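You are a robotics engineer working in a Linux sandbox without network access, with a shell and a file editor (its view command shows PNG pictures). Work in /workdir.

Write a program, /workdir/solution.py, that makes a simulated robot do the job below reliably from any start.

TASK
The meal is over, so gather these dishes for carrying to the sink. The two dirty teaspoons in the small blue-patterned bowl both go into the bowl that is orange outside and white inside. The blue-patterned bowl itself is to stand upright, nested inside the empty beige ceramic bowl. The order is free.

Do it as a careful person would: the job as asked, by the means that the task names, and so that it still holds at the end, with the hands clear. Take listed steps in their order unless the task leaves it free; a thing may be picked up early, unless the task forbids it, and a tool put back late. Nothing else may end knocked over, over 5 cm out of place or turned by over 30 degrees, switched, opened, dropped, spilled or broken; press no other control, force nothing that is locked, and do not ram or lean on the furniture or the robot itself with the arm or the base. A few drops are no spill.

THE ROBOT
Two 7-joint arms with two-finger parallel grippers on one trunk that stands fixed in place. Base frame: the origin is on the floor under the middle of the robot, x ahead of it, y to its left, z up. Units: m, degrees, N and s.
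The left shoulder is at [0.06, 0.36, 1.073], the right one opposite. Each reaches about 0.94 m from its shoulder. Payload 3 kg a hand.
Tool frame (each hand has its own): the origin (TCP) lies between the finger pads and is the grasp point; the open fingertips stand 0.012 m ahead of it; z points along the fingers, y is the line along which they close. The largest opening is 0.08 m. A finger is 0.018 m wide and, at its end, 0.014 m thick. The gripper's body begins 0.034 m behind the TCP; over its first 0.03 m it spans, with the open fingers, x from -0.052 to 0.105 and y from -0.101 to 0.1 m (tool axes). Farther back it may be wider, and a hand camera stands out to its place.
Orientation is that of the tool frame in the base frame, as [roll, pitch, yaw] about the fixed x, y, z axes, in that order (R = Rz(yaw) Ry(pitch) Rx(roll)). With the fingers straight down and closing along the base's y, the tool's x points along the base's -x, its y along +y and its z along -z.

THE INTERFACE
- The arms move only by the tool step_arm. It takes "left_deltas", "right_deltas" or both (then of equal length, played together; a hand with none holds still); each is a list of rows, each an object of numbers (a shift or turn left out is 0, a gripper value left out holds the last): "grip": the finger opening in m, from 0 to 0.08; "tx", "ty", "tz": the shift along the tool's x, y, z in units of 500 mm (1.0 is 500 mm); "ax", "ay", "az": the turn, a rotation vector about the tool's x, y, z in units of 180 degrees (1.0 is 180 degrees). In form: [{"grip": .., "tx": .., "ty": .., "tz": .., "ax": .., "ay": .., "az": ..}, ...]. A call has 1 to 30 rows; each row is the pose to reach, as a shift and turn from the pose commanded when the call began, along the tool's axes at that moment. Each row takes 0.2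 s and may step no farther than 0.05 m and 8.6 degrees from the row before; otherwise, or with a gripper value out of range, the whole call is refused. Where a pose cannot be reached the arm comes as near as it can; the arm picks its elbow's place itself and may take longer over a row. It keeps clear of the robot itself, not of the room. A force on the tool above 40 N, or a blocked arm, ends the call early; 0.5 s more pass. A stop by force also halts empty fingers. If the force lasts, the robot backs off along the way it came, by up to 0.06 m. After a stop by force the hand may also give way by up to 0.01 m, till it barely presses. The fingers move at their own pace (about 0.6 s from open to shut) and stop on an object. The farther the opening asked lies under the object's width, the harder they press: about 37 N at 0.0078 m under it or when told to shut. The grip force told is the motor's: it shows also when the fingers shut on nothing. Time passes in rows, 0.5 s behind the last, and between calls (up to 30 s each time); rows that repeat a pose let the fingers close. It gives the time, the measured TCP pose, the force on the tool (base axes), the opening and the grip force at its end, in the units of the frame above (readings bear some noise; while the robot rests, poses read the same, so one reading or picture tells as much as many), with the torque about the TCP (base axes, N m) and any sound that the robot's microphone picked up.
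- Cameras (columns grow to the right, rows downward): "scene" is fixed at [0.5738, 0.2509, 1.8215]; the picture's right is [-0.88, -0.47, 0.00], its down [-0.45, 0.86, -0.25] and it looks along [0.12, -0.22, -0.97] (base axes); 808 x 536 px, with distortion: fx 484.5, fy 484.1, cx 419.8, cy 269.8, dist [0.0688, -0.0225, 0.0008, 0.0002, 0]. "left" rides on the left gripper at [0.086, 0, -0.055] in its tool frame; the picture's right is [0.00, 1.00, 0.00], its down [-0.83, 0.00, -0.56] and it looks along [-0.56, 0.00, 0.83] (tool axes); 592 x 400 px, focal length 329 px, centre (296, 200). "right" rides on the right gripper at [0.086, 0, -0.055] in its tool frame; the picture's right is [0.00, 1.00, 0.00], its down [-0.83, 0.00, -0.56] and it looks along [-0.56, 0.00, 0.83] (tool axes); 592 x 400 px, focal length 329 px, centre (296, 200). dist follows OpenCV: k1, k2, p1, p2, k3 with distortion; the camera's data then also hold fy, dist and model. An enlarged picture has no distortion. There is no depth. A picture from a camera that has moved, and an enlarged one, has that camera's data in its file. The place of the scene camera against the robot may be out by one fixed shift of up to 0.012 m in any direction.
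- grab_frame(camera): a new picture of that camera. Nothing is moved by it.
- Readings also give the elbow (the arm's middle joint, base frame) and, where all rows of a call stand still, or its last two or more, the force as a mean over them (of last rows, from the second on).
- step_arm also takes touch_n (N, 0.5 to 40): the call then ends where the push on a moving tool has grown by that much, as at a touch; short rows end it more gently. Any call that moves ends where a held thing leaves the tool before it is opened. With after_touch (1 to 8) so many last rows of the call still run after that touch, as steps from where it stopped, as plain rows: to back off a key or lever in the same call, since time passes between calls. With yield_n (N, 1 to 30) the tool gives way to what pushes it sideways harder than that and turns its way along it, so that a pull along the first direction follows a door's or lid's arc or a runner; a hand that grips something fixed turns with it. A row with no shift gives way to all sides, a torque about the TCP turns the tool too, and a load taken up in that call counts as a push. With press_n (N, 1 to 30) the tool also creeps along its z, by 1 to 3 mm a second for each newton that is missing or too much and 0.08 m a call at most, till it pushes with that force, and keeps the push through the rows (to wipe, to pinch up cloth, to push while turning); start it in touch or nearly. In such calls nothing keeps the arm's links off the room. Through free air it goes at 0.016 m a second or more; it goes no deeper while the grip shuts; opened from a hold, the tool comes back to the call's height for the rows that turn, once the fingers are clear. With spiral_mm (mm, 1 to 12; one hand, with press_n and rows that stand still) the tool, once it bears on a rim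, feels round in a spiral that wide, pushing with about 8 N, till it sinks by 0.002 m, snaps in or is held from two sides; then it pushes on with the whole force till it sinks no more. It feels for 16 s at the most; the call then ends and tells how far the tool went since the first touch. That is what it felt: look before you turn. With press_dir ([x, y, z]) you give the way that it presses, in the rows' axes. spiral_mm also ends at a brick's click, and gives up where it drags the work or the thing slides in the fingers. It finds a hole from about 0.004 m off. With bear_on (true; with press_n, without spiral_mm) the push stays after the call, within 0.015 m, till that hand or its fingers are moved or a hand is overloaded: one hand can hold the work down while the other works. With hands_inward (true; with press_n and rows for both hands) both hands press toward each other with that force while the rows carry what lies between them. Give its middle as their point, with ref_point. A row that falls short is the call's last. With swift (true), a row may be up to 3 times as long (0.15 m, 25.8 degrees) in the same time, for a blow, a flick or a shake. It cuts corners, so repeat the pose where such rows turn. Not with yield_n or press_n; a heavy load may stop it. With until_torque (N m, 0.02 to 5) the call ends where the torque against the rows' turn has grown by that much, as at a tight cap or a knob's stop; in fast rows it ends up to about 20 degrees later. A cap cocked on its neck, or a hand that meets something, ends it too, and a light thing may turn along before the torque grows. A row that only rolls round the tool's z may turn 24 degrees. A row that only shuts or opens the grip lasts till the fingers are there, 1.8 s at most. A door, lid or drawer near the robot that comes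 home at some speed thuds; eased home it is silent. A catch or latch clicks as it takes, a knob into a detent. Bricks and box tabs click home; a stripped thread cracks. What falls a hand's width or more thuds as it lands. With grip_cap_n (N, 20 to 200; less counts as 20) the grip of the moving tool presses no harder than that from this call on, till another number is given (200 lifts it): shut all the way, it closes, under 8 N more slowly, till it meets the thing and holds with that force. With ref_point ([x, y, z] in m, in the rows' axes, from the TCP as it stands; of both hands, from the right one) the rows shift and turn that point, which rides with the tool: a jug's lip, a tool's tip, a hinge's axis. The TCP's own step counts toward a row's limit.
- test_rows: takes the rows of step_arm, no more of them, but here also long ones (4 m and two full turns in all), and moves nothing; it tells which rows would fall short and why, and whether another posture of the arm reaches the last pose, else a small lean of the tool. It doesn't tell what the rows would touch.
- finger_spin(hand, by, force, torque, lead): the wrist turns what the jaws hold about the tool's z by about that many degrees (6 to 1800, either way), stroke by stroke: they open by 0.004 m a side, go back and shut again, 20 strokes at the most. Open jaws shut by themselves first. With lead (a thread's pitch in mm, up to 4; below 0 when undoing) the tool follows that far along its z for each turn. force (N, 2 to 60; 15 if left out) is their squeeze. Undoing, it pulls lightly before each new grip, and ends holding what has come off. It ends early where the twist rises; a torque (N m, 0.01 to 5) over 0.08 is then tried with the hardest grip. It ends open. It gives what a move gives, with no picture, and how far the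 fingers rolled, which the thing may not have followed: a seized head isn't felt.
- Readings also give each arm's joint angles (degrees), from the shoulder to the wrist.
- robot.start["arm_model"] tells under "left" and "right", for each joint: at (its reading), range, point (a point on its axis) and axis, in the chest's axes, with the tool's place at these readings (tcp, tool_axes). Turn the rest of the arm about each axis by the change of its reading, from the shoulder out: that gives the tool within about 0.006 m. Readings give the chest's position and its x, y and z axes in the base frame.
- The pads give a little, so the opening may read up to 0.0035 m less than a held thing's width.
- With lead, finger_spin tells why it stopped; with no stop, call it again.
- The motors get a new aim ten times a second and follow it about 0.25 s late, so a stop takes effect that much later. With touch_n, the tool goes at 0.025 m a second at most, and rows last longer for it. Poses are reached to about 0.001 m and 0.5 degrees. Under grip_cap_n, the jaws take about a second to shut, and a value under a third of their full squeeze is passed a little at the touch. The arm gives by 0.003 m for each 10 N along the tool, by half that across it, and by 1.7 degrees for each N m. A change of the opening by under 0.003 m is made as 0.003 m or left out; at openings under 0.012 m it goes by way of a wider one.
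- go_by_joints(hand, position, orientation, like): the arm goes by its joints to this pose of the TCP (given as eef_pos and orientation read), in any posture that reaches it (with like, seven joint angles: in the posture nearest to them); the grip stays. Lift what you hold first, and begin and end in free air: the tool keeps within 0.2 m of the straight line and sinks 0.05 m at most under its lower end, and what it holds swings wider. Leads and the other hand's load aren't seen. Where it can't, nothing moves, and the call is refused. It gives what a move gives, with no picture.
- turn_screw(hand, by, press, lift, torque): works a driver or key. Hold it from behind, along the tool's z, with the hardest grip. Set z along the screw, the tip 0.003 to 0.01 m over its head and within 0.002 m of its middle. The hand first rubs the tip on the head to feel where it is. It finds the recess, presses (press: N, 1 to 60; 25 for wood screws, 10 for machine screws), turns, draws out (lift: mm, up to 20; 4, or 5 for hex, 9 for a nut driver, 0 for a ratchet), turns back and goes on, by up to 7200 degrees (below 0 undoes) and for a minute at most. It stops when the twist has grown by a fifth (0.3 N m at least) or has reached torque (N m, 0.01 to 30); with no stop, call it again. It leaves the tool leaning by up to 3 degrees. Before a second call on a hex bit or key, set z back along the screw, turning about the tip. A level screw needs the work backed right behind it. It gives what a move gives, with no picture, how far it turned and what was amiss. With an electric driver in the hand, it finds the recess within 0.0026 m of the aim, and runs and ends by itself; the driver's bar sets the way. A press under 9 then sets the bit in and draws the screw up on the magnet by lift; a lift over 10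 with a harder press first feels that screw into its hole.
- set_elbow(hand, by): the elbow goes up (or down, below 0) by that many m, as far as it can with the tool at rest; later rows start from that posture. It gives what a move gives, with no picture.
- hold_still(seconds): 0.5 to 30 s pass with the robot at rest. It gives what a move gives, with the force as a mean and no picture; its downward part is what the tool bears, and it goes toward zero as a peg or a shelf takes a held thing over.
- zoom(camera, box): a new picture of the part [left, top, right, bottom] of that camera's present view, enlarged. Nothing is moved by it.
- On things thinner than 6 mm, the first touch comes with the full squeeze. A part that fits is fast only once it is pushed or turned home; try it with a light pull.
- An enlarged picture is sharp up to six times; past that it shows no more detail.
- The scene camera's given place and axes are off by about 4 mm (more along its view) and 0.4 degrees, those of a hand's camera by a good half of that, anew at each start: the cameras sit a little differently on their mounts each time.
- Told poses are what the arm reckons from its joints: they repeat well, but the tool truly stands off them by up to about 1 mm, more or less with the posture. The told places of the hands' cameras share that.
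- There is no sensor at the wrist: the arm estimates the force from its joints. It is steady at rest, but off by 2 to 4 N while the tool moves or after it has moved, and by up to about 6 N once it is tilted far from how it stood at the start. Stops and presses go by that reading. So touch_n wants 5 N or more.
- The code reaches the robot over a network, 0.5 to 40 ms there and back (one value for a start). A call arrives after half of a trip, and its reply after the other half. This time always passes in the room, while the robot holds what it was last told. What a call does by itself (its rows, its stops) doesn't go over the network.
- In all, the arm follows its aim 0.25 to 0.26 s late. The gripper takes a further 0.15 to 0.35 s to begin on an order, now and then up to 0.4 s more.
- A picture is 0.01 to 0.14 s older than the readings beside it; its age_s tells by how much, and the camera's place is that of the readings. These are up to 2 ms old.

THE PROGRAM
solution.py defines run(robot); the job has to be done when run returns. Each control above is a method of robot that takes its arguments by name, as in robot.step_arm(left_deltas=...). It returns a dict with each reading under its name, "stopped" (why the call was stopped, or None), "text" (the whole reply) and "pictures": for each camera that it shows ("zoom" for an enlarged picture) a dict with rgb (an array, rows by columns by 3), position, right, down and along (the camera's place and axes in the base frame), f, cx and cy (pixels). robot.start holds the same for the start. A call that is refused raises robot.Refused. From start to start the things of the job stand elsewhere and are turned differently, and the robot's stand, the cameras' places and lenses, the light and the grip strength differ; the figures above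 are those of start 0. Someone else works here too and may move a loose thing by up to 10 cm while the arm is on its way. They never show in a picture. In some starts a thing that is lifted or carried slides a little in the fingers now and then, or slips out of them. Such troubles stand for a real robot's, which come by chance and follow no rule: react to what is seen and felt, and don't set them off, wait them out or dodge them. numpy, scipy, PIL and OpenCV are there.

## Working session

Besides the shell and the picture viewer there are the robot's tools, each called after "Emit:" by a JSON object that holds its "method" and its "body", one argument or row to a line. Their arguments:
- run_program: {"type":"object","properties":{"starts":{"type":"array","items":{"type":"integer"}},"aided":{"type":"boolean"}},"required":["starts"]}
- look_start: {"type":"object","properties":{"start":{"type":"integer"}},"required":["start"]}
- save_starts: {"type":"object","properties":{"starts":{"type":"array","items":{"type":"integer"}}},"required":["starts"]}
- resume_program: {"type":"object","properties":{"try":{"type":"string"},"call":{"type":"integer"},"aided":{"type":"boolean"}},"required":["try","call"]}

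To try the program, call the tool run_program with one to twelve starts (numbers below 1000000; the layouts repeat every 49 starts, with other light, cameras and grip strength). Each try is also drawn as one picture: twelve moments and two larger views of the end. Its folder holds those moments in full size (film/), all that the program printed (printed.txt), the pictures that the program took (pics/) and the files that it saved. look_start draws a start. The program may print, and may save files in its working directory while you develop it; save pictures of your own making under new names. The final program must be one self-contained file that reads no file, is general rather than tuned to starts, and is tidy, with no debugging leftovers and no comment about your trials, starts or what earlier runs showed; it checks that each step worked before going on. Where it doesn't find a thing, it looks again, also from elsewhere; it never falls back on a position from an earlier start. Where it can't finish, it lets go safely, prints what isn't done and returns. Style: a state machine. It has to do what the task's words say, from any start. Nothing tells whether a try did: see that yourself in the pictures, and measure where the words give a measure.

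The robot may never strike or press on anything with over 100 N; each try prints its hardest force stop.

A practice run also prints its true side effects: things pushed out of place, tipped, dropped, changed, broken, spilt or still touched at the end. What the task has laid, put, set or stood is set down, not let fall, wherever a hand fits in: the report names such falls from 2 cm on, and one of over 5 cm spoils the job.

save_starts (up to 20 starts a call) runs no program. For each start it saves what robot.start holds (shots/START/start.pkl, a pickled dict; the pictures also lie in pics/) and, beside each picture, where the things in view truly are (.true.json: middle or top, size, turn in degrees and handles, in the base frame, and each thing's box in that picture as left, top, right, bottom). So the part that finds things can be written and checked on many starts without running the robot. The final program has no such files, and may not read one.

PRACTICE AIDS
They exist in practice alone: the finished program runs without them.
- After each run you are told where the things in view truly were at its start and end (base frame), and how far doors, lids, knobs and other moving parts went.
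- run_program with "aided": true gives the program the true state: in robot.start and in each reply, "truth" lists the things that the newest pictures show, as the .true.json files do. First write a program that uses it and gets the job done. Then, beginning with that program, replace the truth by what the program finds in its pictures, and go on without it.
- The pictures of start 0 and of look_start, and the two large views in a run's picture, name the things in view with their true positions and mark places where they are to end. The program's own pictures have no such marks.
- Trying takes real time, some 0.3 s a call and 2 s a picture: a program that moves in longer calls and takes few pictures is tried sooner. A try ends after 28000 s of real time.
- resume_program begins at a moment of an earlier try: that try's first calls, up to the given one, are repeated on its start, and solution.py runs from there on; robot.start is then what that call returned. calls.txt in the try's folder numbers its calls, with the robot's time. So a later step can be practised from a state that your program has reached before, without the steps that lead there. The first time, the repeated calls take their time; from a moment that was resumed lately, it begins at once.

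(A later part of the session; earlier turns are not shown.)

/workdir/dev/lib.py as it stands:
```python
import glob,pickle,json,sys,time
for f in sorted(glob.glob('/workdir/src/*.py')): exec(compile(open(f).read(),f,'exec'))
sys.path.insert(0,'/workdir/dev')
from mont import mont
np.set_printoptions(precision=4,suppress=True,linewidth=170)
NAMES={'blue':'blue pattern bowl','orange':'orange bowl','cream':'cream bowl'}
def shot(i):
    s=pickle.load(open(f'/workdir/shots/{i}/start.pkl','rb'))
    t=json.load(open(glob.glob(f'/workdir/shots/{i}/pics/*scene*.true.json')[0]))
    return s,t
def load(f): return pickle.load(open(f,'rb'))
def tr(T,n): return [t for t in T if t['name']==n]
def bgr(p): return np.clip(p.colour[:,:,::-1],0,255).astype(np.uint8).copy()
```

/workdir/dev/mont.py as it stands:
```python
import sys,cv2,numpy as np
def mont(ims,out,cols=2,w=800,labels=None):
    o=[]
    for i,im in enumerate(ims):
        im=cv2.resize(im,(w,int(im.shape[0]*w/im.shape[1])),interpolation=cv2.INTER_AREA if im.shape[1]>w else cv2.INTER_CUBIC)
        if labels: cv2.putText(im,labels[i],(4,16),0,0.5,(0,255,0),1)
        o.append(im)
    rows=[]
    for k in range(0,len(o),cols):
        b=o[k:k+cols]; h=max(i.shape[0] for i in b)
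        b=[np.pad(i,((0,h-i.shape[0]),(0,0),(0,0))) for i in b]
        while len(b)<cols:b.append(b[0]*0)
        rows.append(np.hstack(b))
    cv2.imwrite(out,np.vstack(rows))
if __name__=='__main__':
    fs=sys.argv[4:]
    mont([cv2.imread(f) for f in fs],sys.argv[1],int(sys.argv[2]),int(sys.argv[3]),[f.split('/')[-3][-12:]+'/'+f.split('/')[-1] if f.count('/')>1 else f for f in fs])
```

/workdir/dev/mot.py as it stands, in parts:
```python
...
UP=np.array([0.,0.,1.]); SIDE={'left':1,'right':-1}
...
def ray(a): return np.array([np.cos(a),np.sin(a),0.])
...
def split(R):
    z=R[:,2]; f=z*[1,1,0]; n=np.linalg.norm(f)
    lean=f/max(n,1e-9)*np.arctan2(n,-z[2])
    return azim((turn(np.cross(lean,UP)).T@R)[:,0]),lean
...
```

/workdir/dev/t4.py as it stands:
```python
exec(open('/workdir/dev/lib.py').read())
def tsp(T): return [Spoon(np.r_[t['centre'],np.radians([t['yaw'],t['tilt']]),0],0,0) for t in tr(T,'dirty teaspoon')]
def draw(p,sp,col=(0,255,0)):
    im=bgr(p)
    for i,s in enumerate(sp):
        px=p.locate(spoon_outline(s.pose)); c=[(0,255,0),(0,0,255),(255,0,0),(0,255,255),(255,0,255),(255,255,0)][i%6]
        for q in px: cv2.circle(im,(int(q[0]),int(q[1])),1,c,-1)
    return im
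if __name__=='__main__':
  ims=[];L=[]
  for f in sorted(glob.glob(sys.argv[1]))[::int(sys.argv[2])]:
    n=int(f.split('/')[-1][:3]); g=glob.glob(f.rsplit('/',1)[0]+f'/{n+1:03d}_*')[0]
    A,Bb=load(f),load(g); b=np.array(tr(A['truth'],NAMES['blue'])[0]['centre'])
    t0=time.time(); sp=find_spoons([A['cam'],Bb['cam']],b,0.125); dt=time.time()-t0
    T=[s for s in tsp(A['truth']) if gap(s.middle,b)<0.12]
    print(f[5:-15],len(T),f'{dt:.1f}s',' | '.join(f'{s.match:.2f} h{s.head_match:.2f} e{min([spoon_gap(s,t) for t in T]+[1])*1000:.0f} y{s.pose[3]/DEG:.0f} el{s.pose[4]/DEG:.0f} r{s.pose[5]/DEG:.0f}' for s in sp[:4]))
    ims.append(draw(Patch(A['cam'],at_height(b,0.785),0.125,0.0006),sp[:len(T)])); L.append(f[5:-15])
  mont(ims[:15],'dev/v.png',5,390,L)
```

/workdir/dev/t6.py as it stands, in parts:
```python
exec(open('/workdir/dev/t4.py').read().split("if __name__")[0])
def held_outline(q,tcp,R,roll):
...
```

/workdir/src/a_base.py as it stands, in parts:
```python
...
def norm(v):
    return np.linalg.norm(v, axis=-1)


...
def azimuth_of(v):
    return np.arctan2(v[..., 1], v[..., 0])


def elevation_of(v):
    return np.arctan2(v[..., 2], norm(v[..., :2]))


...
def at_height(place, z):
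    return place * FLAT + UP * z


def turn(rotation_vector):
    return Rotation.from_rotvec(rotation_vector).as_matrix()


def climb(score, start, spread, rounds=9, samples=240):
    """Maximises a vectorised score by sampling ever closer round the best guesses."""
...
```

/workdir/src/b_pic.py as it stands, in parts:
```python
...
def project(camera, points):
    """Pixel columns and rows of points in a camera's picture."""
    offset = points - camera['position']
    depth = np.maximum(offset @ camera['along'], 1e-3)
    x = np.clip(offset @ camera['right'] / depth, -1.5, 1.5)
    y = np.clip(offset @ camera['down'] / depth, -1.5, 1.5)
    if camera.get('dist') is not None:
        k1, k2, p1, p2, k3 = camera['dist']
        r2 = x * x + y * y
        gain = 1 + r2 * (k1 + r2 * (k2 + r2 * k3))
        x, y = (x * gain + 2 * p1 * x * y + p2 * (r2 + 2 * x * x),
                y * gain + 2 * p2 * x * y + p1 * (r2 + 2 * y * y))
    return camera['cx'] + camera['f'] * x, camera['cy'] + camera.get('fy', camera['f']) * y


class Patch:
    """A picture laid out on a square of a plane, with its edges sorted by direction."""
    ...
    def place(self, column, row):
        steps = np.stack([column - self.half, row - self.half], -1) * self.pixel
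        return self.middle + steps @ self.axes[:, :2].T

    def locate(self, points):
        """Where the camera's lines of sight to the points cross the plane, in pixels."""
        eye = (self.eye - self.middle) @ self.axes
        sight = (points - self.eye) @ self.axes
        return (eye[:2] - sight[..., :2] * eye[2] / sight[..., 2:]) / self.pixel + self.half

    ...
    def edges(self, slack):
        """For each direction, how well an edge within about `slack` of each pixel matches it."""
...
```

View /workdir/dev/v.png

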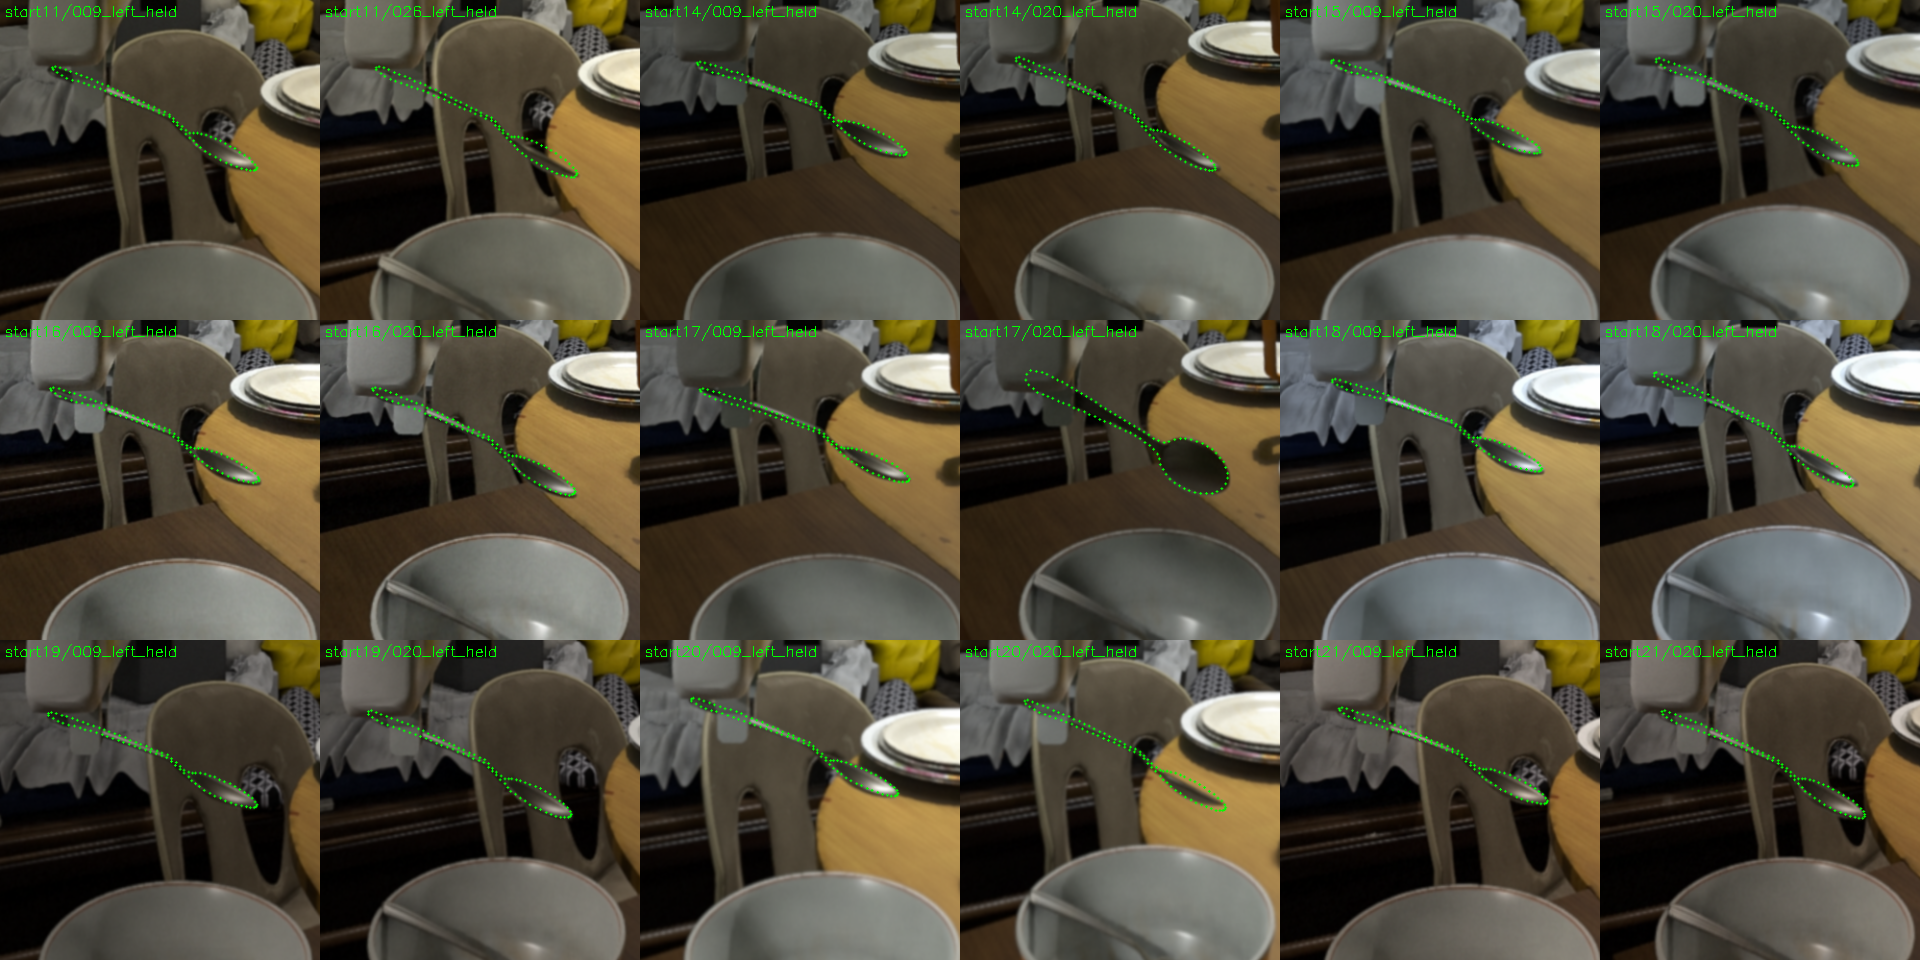

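```bash
cd /workdir; cat > src/d_spoon.py <<'EOF'


# ---------------------------------------------------------------- spoons

HALF_SPOON = 0.071


def teaspoon_outline():
    """Corners round a teaspoon: x runs from its head to its handle's end, z out of its hollow."""
    sweep = np.linspace(0, 0.9 * np.pi, 20)
    head = np.stack([-48 - 23 * np.cos(sweep), 15 * np.sin(sweep), 0 * sweep], -1)
    handle = [(-23, 3.2, 0.4), (-18, 2.7, 2), (-8, 2.4, 5.5), (5, 2.8, 5), (20, 4, 4.4),
              (40, 5.3, 3.4), (60, 6.5, 1.2), (66, 5.2, 1), (70, 3.2, 1), (71, 0, 1)]
    side = np.vstack([head, handle]) / 1000
    way = np.r_[0, np.cumsum(norm(np.diff(side, axis=0)))]
    side = np.stack([np.interp(np.linspace(0, way[-1], 45), way, c) for c in side.T], -1)
    return np.vstack([side, side[-2:0:-1] * [1, -1, 1]])


OUTLINE = teaspoon_outline()


def spoon_outline(poses):
    """Outlines for poses (x, y, z, azimuth and elevation of the handle, roll)."""
    along = ray(poses[..., 3], poses[..., 4])
    level = ray(poses[..., 3] + np.pi / 2)
    across = level * np.cos(poses[..., 5:]) + np.cross(along, level) * np.sin(poses[..., 5:])
    return poses[..., None, :3] + OUTLINE @ np.stack([along, across, np.cross(along, across)], -2)


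class Spoon:
    def __init__(self, pose):
        self.pose, self.outline = pose, spoon_outline(pose)
        self.middle, self.along = pose[:3], ray(pose[3], pose[4])

    def at(self, distance):
        return self.middle + np.multiply.outer(distance, self.along)

    def apart(self, other):
        ends = np.array([-HALF_SPOON, HALF_SPOON])
        return norm(self.at(ends) - other.at(ends)).max()

    def support(self, patches):
        return np.array([patch.support(self.outline, 0.0008) for patch in patches])

    def behind(self, other, patches, margin):
        """Which corners lie within the other spoon's outline, grown by a margin, in each patch."""
        inside = []
        for patch in patches:
            border = patch.locate(other.outline).astype(np.float32)
            inside.append([cv2.pointPolygonTest(border, corner, True) * patch.pixel > -margin
                           for corner in patch.locate(self.outline).tolist()])
        return np.array(inside)


def spoon_shapes(patch, count):
    """Head tips and handle ends, on the patch's plane, of the most spoon-like outlines."""
    azimuths = np.arange(0, 360, 4) * DEG
    best = np.zeros((len(azimuths), patch.size, patch.size), np.float32)
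    scales = np.zeros(best.shape, np.float32)
    for k, azimuth in enumerate(azimuths):
        for scale in (0.72, 0.8, 0.88, 0.96, 1.04):
            flat = (OUTLINE * [scale, 0.95, 0]) @ turn(UP * azimuth).T
            match = patch.sweep(flat[:, :2], 0.0016)
            scales[k][match > best[k]] = scale
            best[k] = np.maximum(best[k], match)
    rows, columns = np.mgrid[:patch.size, :patch.size]
    found = []
    for _ in range(count):
        k, row, column = np.unravel_index(np.argmax(best), best.shape)
        half = ray(azimuths[k]) * HALF_SPOON * scales[k, row, column]
        found.append((patch.place(column, row) - half, patch.place(column, row) + half))
        near = np.hypot(rows - row, columns - column) * patch.pixel < 0.011
        for other in range(k - 2, k + 3):
            best[other % len(azimuths)][near] = 0
    return found


def spoon_match(patches, poses, slack):
    outlines = spoon_outline(poses)
    return np.mean([patch.support(outlines, slack).mean(-1) for patch in patches], 0)


def raise_spoon(patches, eye, tip, end):
    """The best match of all patches, and its pose, along the lines of sight to a spoon's ends."""
    heights = np.arange(TABLE + 0.002, TABLE + 0.125, 0.004)[:, None]
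    tips, ends = (eye + (p - eye) * (heights - eye[2]) / (p[2] - eye[2]) for p in (tip, end))
    tips, ends = np.repeat(tips, len(heights), 0), np.tile(ends, (len(heights), 1))
    span = ends - tips
    poses = np.c_[(tips + ends) / 2, azimuth_of(span), elevation_of(span), np.zeros(len(span))]
    misfit = np.maximum(np.abs(norm(span) - 2 * HALF_SPOON) - 0.008, 0)
    values = spoon_match(patches, poses, 0.0025) - 10 * misfit
    return values.max(), poses[np.argmax(values)]


def fit_spoon(patches, pose):
    """Fits a spoon to the patches' edges, hollow side up or down."""
    spread = np.array([0.002, 0.002, 0.003, 2 * DEG, 3 * DEG, 18 * DEG])
    fits = [climb(lambda poses: spoon_match(patches, poses, 0.0016), np.r_[pose[:5], roll], spread, 6)
            for roll in (0, np.pi)]
    pose = max(fits, key=lambda fit: fit[1])[0]
    return Spoon(climb(lambda poses: spoon_match(patches, poses, 0.0008), pose, spread * 0.4, 6)[0])


def own_match(spoon, others, patches):
    """A spoon's edge match, leaving out what other spoons hide or account for."""
    free = np.ones((len(patches), len(OUTLINE)), bool)
    for other in others:
        free &= ~spoon.behind(other, patches, 0.002)
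    return spoon.support(patches)[free].sum() / max(free.sum(), 0.75 * free.size)


def lies_on(spoon, other, patches):
    """Whether the spoon's edges, rather than the other one's, show where the two overlap."""
    def shown(one, two):
        overlap = one.behind(two, patches, -0.001)
        return one.support(patches)[overlap].sum() / (overlap.sum() + 1)
    return shown(spoon, other) > shown(other, spoon)


def find_spoons(cameras, around, half):
    """The teaspoons near a place, the upper one first, from pictures taken at different spots."""
    middle = at_height(around, TABLE + 0.035)
    patches = [Patch(camera, middle, half + 0.02, 0.0006) for camera in cameras]
    guesses = [raise_spoon(patches, camera['position'], *ends) for camera in cameras
               for ends in spoon_shapes(Patch(camera, middle, half, 0.0011), 12)]
    tried, fits = [], []
    for _, pose in sorted(guesses, key=lambda guess: -guess[0]):
        if len(fits) < 8 and all(Spoon(pose).apart(other) > 0.013 for other in tried + fits):
            tried.append(Spoon(pose))
            fits.append(fit_spoon(patches, pose))
    spoons = []
    for _ in range(2):
        best = max(fits, key=lambda spoon: own_match(spoon, spoons, patches))
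        best.match = own_match(best, spoons, patches)
        if own_match(best, spoons, patches) > 0.45:
            spoons.append(best)
    if len(spoons) == 2 and lies_on(spoons[1], spoons[0], patches):
        spoons.reverse()
    return spoons


def held_outline(holds, roll):
    """Outlines in the tool's frame for holds (pitch about y, reach to the middle, offset)."""
    pitch, reach, offset = holds[..., :1], holds[..., 1:2], holds[..., 2:]
    along = np.cos(pitch) * [1, 0, 0] - np.sin(pitch) * UP
    normal = np.cross(along, [0, -1, 0])
    across = np.cos(roll) * np.array([0, -1, 0]) + np.sin(roll) * normal
    axes = np.stack([along, across, np.cross(along, across)], -2)
    return (normal * offset - along * reach)[..., None, :] + OUTLINE @ axes


def fit_held_spoon(sightings, hold, flat):
    """How a spoon sits in the fingers, from side pictures paired with the tool's poses.

    Gives the hold, the roll and the match; `hold` is what is expected, and `flat` tells
    that the fingers are on the handle's faces rather than its edges.
    """
    patches = [Patch(camera, pose.place, 0.15, 0.0006, pose.axes[:, [0, 2, 1]])
               for camera, pose in sightings]
    in_sight = OUTLINE[:, 0] < hold[1] - 0.02

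    def score(holds, roll):
        outlines = held_outline(holds, roll)
        matches = [patch.support(pose.apply(outlines), 0.0012)[..., in_sight].mean(-1)
                   for patch, (_, pose) in zip(patches, sightings)]
        return np.mean(matches, 0) - np.abs(holds - hold) @ [0.15, 2.0, 2.0]

    changes = np.meshgrid(np.arange(-75, 76, 1.5) * DEG, np.arange(-0.021, 0.022, 0.003),
                          np.arange(-0.012, 0.013, 0.002))
    grid = hold * [1, 1, 0] + np.stack(changes, -1).reshape(-1, 3)
    fits = []
    for roll in np.array([0, np.pi]) + flat * np.pi / 2:
        start = grid[np.argmax(score(grid, roll))]
        best, value = climb(lambda holds: score(holds, roll), start, [DEG, 0.002, 0.001], 5, 120)
        fits.append((best, roll, value))
    return max(fits, key=lambda fit: fit[2])
EOF
python3 - <<'EOF'
s=open('/workdir/dev/t4.py').read()
s=s.replace(",0],0,0)",",0])").replace("f'{s.match:.2f} h{s.head_match:.2f} e{min([spoon_gap(s,t) for t in T]+[1])*1000:.0f}","f'{s.match:.2f} e{min([s.apart(t) for t in T]+[1])*1000:.0f}").replace("sp[:len(T)]","sp")
open('/workdir/dev/t4.py','w').write(s)
EOF
sed -i 's/> 0.45:/> 0.0:/' src/d_spoon.py; time python3 dev/t4.py 'runs/00[67]*/*topA.pkl' 1; sed -i 's/patches) > 0.0:/patches) > 0.45:/' src/d_spoon.py
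python3 - <<'EOF'
exec(open('/workdir/dev/lib.py').read())
P=np.array([shot(i)[0]['pictures']['scene']['position'] for i in range(30)]); print(P.min(0),P.max(0))
EOF
```

```text
006_start1/003 2 2.4s 0.66 e4 y-104 el23 r2 | 0.66 e8 y-64 el27 r167
006_start1/013 1 2.3s 0.25 e180 y106 el-4 r100 | 0.65 e4 y-64 el27 r2
006_start1/023 0 2.1s 0.55 e1000 y94 el-3 r278 | 0.39 e1000 y-95 el-31 r16
006_start10/003 2 2.1s 0.67 e8 y-105 el22 r-0 | 0.64 e13 y-65 el26 r166
006_start10/013 1 2.2s 0.67 e4 y-64 el26 r-2 | 0.34 e91 y-86 el1 r214
006_start10/023 0 2.1s 0.52 e1000 y88 el-9 r99 | 0.51 e1000 y-98 el-21 r80
006_start11/003 2 2.2s 0.64 e5 y-106 el22 r-3 | 0.59 e8 y-65 el24 r-10
006_start11/013 1 2.1s 0.67 e100 y-84 el-0 r-102 | 0.57 e7 y-65 el25 r-1
006_start11/023 0 2.1s 0.53 e1000 y-95 el-17 r84 | 0.49 e1000 y88 el-11 r115
006_start12/003 2 2.1s 0.67 e10 y-106 el21 r-0 | 0.63 e8 y-65 el25 r-19
006_start12/013 1 2.1s 0.40 e90 y-89 el-21 r261 | 0.64 e11 y-66 el25 r0
006_start12/023 0 2.2s 0.57 e1000 y93 el2 r-82 | 0.52 e1000 y-94 el-4 r82
006_start13/003 2 2.1s 0.65 e5 y-105 el22 r-1 | 0.60 e14 y-66 el21 r5
006_start13/013 1 2.2s 0.60 e7 y-65 el25 r1 | 0.27 e92 y-86 el-1 r-20
006_start13/023 0 2.2s 0.51 e1000 y88 el-12 r99 | 0.38 e1000 y-93 el-16 r24
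006_start3/003 2 2.2s 0.66 e3 y-105 el23 r-2 | 0.62 e7 y-65 el25 r-14
006_start3/013 1 2.2s 0.63 e5 y-64 el27 r-0 | 0.33 e92 y-86 el1 r203
006_start3/023 0 2.2s 0.54 e1000 y94 el-14 r-83 | 0.38 e1000 y-89 el21 r-17
006_start4/003 2 2.4s 0.60 e8 y-105 el22 r-1 | 0.61 e9 y-64 el25 r-18
006_start4/013 1 2.3s 0.35 e98 y-83 el-6 r261 | 0.63 e5 y-64 el27 r-2
006_start4/023 0 2.4s 0.52 e1000 y96 el-22 r-82 | 0.40 e1000 y-86 el14 r242
006_start5/003 2 2.4s 0.66 e8 y-105 el22 r-4 | 0.65 e16 y-65 el23 r166
006_start5/013 1 2.1s 0.08 e102 y-80 el-37 r-25 | 0.63 e8 y-65 el26 r-3
006_start6/003 2 2.2s 0.62 e2 y-105 el23 r-3 | 0.58 e7 y-65 el26 r168
006_start6/013 1 2.2s 0.62 e2 y-64 el27 r-0 | 0.35 e93 y-86 el1 r202
006_start6/023 0 2.2s 0.58 e1000 y-85 el18 r78 | 0.36 e1000 y-93 el-21 r12
006_start7/003 2 2.2s 0.65 e3 y-104 el23 r-2 | 0.65 e3 y-64 el27 r-18
006_start7/013 1 2.2s 0.41 e96 y-86 el-15 r262 | 0.63 e5 y-64 el26 r1
006_start7/023 0 2.1s 0.54 e1000 y87 el-3 r97 | 0.40 e1000 y-90 el-12 r2
006_start8/003 2 2.1s 0.66 e4 y-104 el23 r-4 | 0.64 e9 y-65 el24 r-13
006_start8/013 1 2.2s 0.15 e193 y116 el-38 r100 | 0.66 e4 y-64 el26 r1
006_start8/023 1 2.2s 0.63 e6 y-64 el25 r0 | 0.28 e84 y-87 el-18 r212
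006_start8/033 0 2.2s 0.53 e1000 y96 el-19 r-84 | 0.41 e1000 y-139 el-47 r31
006_start9/003 2 2.1s 0.66 e3 y-104 el24 r-0 | 0.64 e7 y-65 el25 r-13
006_start9/013 1 2.0s 0.67 e3 y-64 el26 r0 | 0.35 e87 y-85 el5 r221
006_start9/023 0 2.1s 0.53 e1000 y90 el-14 r99 | 0.40 e1000 y-90 el-13 r-4
007_start11/003 2 2.2s 0.63 e4 y-105 el22 r-2 | 0.62 e8 y-64 el25 r-13
007_start11/014 1 2.3s 0.63 e3 y-64 el26 r1 | 0.44 e101 y-88 el-8 r213
007_start11/020 1 2.2s 0.61 e3 y-61 el26 r3 | 0.43 e104 y-89 el-12 r187
007_start14/003 2 2.3s 0.60 e5 y-105 el22 r-1 | 0.63 e7 y-64 el24 r-15
007_start14/014 1 2.3s 0.59 e97 y-93 el-7 r95 | 0.62 e4 y-64 el27 r-2
007_start15/003 2 2.2s 0.68 e3 y-105 el23 r-5 | 0.67 e8 y-63 el25 r-15
007_start15/014 1 2.2s 0.69 e2 y-64 el27 r-1 | 0.29 e83 y-87 el-25 r211
007_start16/003 2 2.2s 0.66 e3 y-105 el23 r-1 | 0.65 e7 y-64 el25 r-12
007_start16/014 1 2.4s 0.66 e4 y-64 el26 r3 | 0.45 e94 y-88 el-1 r213
007_start17/003 2 2.3s 0.61 e13 y-105 el20 r-3 | 0.61 e15 y-64 el23 r-13
007_start17/014 1 2.3s 0.62 e8 y-64 el26 r1 | 0.59 e98 y-93 el-3 r91
007_start18/003 2 2.0s 0.61 e4 y-105 el22 r1 | 0.63 e4 y-64 el26 r-13
007_start18/014 1 2.0s 0.46 e70 y-86 el-8 r271 | 0.61 e2 y-64 el26 r0
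007_start19/003 2 1.9s 0.66 e5 y-105 el22 r-0 | 0.69 e7 y-64 el24 r-13
007_start19/014 1 1.9s 0.48 e71 y-86 el-3 r-89 | 0.68 e5 y-64 el26 r-4
007_start20/003 2 2.1s 0.60 e7 y-105 el24 r-0 | 0.39 e20 y-63 el16 r-9
007_start20/014 1 2.0s 0.56 e86 y-93 el6 r93 | 0.66 e7 y-64 el27 r0
007_start21/003 2 2.4s 0.63 e5 y-104 el23 r-1 | 0.64 e7 y-64 el25 r-16
007_start21/014 1 2.4s 0.64 e4 y-64 el26 r-1 | 0.43 e96 y-87 el-10 r209
007_start22/003 2 2.5s 0.64 e3 y-104 el23 r1 | 0.65 e5 y-63 el26 r-19
007_start22/014 1 2.4s 0.65 e3 y-64 el26 r-4 | 0.32 e248 y93 el-16 r8
007_start22/020 1 2.5s 0.63 e6 y-67 el28 r189 | 0.43 e89 y-85 el-32 r267
007_start5/003 2 2.3s 0.63 e8 y-106 el22 r-2 | 0.65 e6 y-64 el25 r-11
007_start5/014 1 2.3s 0.66 e4 y-64 el27 r2 | 0.38 e99 y-85 el-12 r221
007_start8/003 2 2.3s 0.67 e3 y-105 el23 r-1 | 0.64 e7 y-63 el24 r-12
007_start8/014 1 2.5s 0.67 e3 y-64 el26 r-1 | 0.42 e104 y-88 el-14 r181
[ 0.4948 -0.4734  1.7058] [0.9405 0.2512 2.1311]
real	2m18.335s
user	2m16.907s
sys	0m2.094s
```

```bash
cd /workdir; python3 - <<'EOF'
s=open('src/d_spoon.py').read()
s=s.replace('''    outlines = spoon_outline(poses)
    return np.mean([patch.support(outlines, slack).mean(-1) for patch in patches], 0)
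''','''    """Mean edge match of poses, less a penalty for those in which no spoon comes to rest."""
    outlines = spoon_outline(poses)
    on_edge = np.maximum(np.abs(np.sin(poses[..., 5])) - 0.5, 0)
    sunk = np.maximum(TABLE - 0.005 - outlines[..., 2].min(-1), 0)
    match = np.mean([patch.support(outlines, slack).mean(-1) for patch in patches], 0)
    return match - on_edge - 10 * sunk
''')
s=s.replace('''    return spoon.support(patches)[free].sum() / max(free.sum(), 0.75 * free.size)
''','''    support = spoon.support(patches) * free
    head = support[:, HEAD].sum() / max(free[:, HEAD].sum(), 0.3 * free[:, HEAD].size)
    handle = support[:, ~HEAD].sum() / max(free[:, ~HEAD].sum(), 0.7 * free[:, ~HEAD].size)
    spoon.parts=head,handle
    return np.sqrt(head * handle)
''')
s=s.replace("OUTLINE = teaspoon_outline()\n","OUTLINE = teaspoon_outline()\nHEAD = OUTLINE[:, 0] < -0.025\n")
s=s.replace("> 0.45:","> SURE:").replace("HALF_SPOON = 0.071\n","HALF_SPOON = 0.071\nSURE = 0.42\n")
open('src/d_spoon.py','w').write(s)
s=open('dev/t4.py').read()
s=s.replace("e{min([s.apart(t) for t in T]+[1])*1000:.0f}","{np.round(s.parts,2)} {err(s,T)}").replace("if __name__","SURE=0\ndef err(s,T):\n    if not T: return 'FALSE'\n    t=min(T,key=s.apart)\n    return 'FALSE' if s.apart(t)>0.03 else ((s.at(0.045)-t.at(0.045))*1000).round().astype(int)\nif __name__")
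open('dev/t4.py','w').write(s)
EOF
time python3 dev/t4.py 'runs/00[67]*/*topA.pkl' 1 > dev/o.txt; cut -c1-150 dev/o.txt | awk 'NR%3==0 || NR>50'; echo; grep -o '[0-9.]* \[[0-9. ]*\] FALSE' dev/o.txt | sort -r | head -5
```

```text
006_start1/023 0 2.6s 0.35 [0. 0.] FALSE y-94 el-27 r15 | 0.32 [0.27 0.39] FALSE y97 el-24 r-4
006_start10/023 0 2.5s 0.33 [0. 0.] FALSE y89 el-16 r194 | 0.28 [0.16 0.49] FALSE y-92 el-17 r4
006_start11/023 0 2.4s 0.32 [0. 0.] FALSE y-93 el-24 r21 | 0.31 [0.27 0.37] FALSE y84 el-1 r28
006_start12/023 0 2.1s 0.31 [0.21 0.45] FALSE y-94 el-15 r29 | 0.35 [0. 0.] FALSE y95 el2 r-30
006_start13/023 0 2.2s 0.33 [0. 0.] FALSE y86 el5 r6 | 0.33 [0.24 0.47] FALSE y-93 el-17 r23
006_start3/023 0 2.2s 0.32 [0. 0.] FALSE y-93 el-28 r21 | 0.30 [0.21 0.45] FALSE y77 el59 r181
006_start4/023 0 2.5s 0.30 [0. 0.] FALSE y-85 el37 r180 | 0.30 [0.2  0.44] FALSE y76 el60 r1
006_start6/003 2 2.3s 0.60 [0. 0.] [-1 -1 -1] y-105 el23 r-3 | 0.53 [0.48 0.59] [ 0 -1  0] y-65 el26 r168
006_start7/003 2 2.4s 0.63 [0. 0.] [ 0 -3 -1] y-104 el23 r-2 | 0.59 [0.53 0.66] [ 1 -2  0] y-64 el27 r-18
006_start8/003 2 2.5s 0.64 [0. 0.] [1 1 0] y-104 el23 r-4 | 0.60 [0.55 0.65] [ 2  0 -2] y-65 el24 r-13
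006_start8/033 0 2.3s 0.33 [0. 0.] FALSE y85 el-0 r30 | 0.33 [0.24 0.44] FALSE y-86 el34 r181
006_start9/023 0 2.2s 0.36 [0. 0.] FALSE y93 el-5 r-9 | 0.31 [0.22 0.45] FALSE y-89 el-12 r183
007_start11/020 1 2.5s 0.60 [0. 0.] [ 1  0 -3] y-61 el26 r3 | 0.34 [0.22 0.52] FALSE y-89 el-8 r183
007_start15/003 2 2.4s 0.66 [0. 0.] [-2 -1 -1] y-105 el23 r-5 | 0.53 [0.4  0.71] [ 0 -2  0] y-63 el25 r-15
007_start16/014 1 2.4s 0.64 [0. 0.] [2 1 3] y-64 el27 r2 | 0.42 [0.33 0.52] FALSE y-88 el-15 r6
007_start18/003 2 2.4s 0.59 [0. 0.] [ 0 -1 -3] y-105 el22 r-2 | 0.53 [0.42 0.67] [ 2 -1 -2] y-64 el26 r-13
007_start19/014 1 2.3s 0.65 [0. 0.] [ 3 -2  3] y-64 el26 r-4 | 0.38 [0.32 0.44] FALSE y-84 el-1 r-28
007_start20/003 2 2.5s 0.60 [0. 0.] [ 3 -3  5] y-105 el24 r-0 | 0.40 [0.43 0.38] [  8  -4 -12] y-64 el18 r201
007_start20/014 1 2.5s 0.64 [0. 0.] [ 4 -1  5] y-64 el27 r0 | 0.35 [0.24 0.51] FALSE y-89 el-2 r201
007_start21/003 2 2.4s 0.62 [0. 0.] [ 1 -2  2] y-104 el23 r-1 | 0.54 [0.44 0.67] [ 2 -2  1] y-64 el25 r-16
007_start21/014 1 2.2s 0.60 [0. 0.] [ 2 -2 -1] y-64 el26 r1 | 0.34 [0.23 0.5 ] FALSE y-87 el-15 r205
007_start22/003 2 2.2s 0.63 [0. 0.] [ 0 -3  1] y-104 el23 r1 | 0.52 [0.39 0.69] [ 1 -3 -2] y-63 el26 r-19
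007_start22/014 1 2.3s 0.62 [0. 0.] [ 1 -2  1] y-64 el26 r-4 | 0.25 [0.15 0.41] FALSE y93 el-17 r8
007_start22/020 1 2.3s 0.60 [0. 0.] [ 2 -2  5] y-67 el28 r187 | 0.34 [0.24 0.5 ] FALSE y-85 el-4 r204
007_start5/003 2 2.3s 0.63 [0. 0.] [-1 -2 -6] y-106 el22 r-2 | 0.54 [0.43 0.69] [ 1 -3 -3] y-64 el25 r-11
007_start5/014 1 2.6s 0.64 [0. 0.] [ 2 -3 -2] y-64 el26 r1 | 0.31 [0.19 0.52] FALSE y-88 el-14 r197
007_start8/003 2 2.4s 0.65 [0. 0.] [ 1  1 -1] y-105 el23 r-2 | 0.53 [0.42 0.67] [ 3  0 -4] y-63 el24 r-12
007_start8/014 1 2.5s 0.65 [0. 0.] [ 2  1 -2] y-64 el25 r0 | 0.33 [0.2  0.52] FALSE y-88 el-9 r182

0.54 [0.53 0.55] FALSE
0.49 [0.41 0.59] FALSE
0.42 [0.33 0.52] FALSE
0.38 [0.36 0.4 ] FALSE
0.38 [0.33 0.44] FALSE
real	2m27.765s
user	2m25.487s
sys	0m2.429s
```

```bash
cd /workdir; grep -E '0\.(54|49) \[0\.(53|41) 0\.5[59]\] FALSE' dev/o.txt; python3 - <<'EOF'
exec(open('/workdir/dev/t4.py').read().split("if __name__")[0])
import re
ims=[];L=[]
fs=[l.split()[0] for l in open('dev/o.txt') if re.search(r'0\.(54|49) \[0\.(53|41) 0\.5[59]\] FALSE',l)]+['007_start20/003','007_start16/014']
for f in fs:
    f=glob.glob('runs/'+f+'*')[0]
    n=int(f.split('/')[-1][:3]); g=glob.glob(f.rsplit('/',1)[0]+f'/{n+1:03d}_*')[0]
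    A,Bb=load(f),load(g); b=np.array(tr(A['truth'],NAMES['blue'])[0]['centre'])
    sp=find_spoons([A['cam'],Bb['cam']],b,0.125); print(f,[s.pose for s in sp],[t.pose for t in tsp(A['truth'])])
    for d in (A,Bb): ims.append(draw(Patch(d['cam'],at_height(b,0.785),0.135,0.0006),sp)); L.append(f[5:-15])
mont(ims,'dev/v.png',4,440,L)
EOF
```

```text
006_start13/003 2 2.1s 0.63 [0. 0.] [-2  1 -4] y-105 el22 r-1 | 0.49 [0.41 0.59] FALSE y-67 el7 r-5
006_start4/003 2 2.2s 0.59 [0. 0.] [-1 -2 -7] y-105 el22 r-1 | 0.54 [0.53 0.55] FALSE y-69 el1 r-8
runs/006_start13/003_right_topA.pkl [array([ 0.7842, -0.1393,  0.7873, -1.837 ,  0.3872, -0.0118]), array([ 0.8151, -0.1438,  0.7778, -1.1759,  0.1235, -0.0933])] [array([ 0.816 , -0.142 ,  0.79  , -1.117 ,  0.5061,  0.    ]), array([ 0.785 , -0.141 ,  0.79  , -1.8151,  0.4189,  0.    ])]
runs/006_start4/003_right_topA.pkl [array([ 0.7353, -0.1423,  0.7841, -1.841 ,  0.3853, -0.0139]), array([ 0.7641, -0.1469,  0.7592, -1.2018,  0.0249, -0.1321])] [array([ 0.766 , -0.142 ,  0.79  , -1.117 ,  0.5061,  0.    ]), array([ 0.735 , -0.141 ,  0.79  , -1.8151,  0.4189,  0.    ])]
runs/007_start20/003_right_topA.pkl [array([ 0.8388, -0.1436,  0.7949, -1.8248,  0.4116, -0.0071]), array([ 0.872 , -0.1434,  0.7863, -1.1106,  0.3063,  3.5164])] [array([ 0.866 , -0.142 ,  0.79  , -1.117 ,  0.5061,  0.    ]), array([ 0.835 , -0.141 ,  0.79  , -1.8151,  0.4189,  0.    ])]
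runs/007_start16/014_right_topA.pkl [array([ 0.7677, -0.1409,  0.7919, -1.1218,  0.4633,  0.0307]), array([ 0.7783, -0.184 ,  0.7642, -1.5302, -0.2667,  0.1064])] [array([ 0.766 , -0.142 ,  0.789 , -1.117 ,  0.4712,  0.    ]), array([ 0.584 , -0.323 ,  0.792 , -2.6354,  0.5411,  0.    ])]
```

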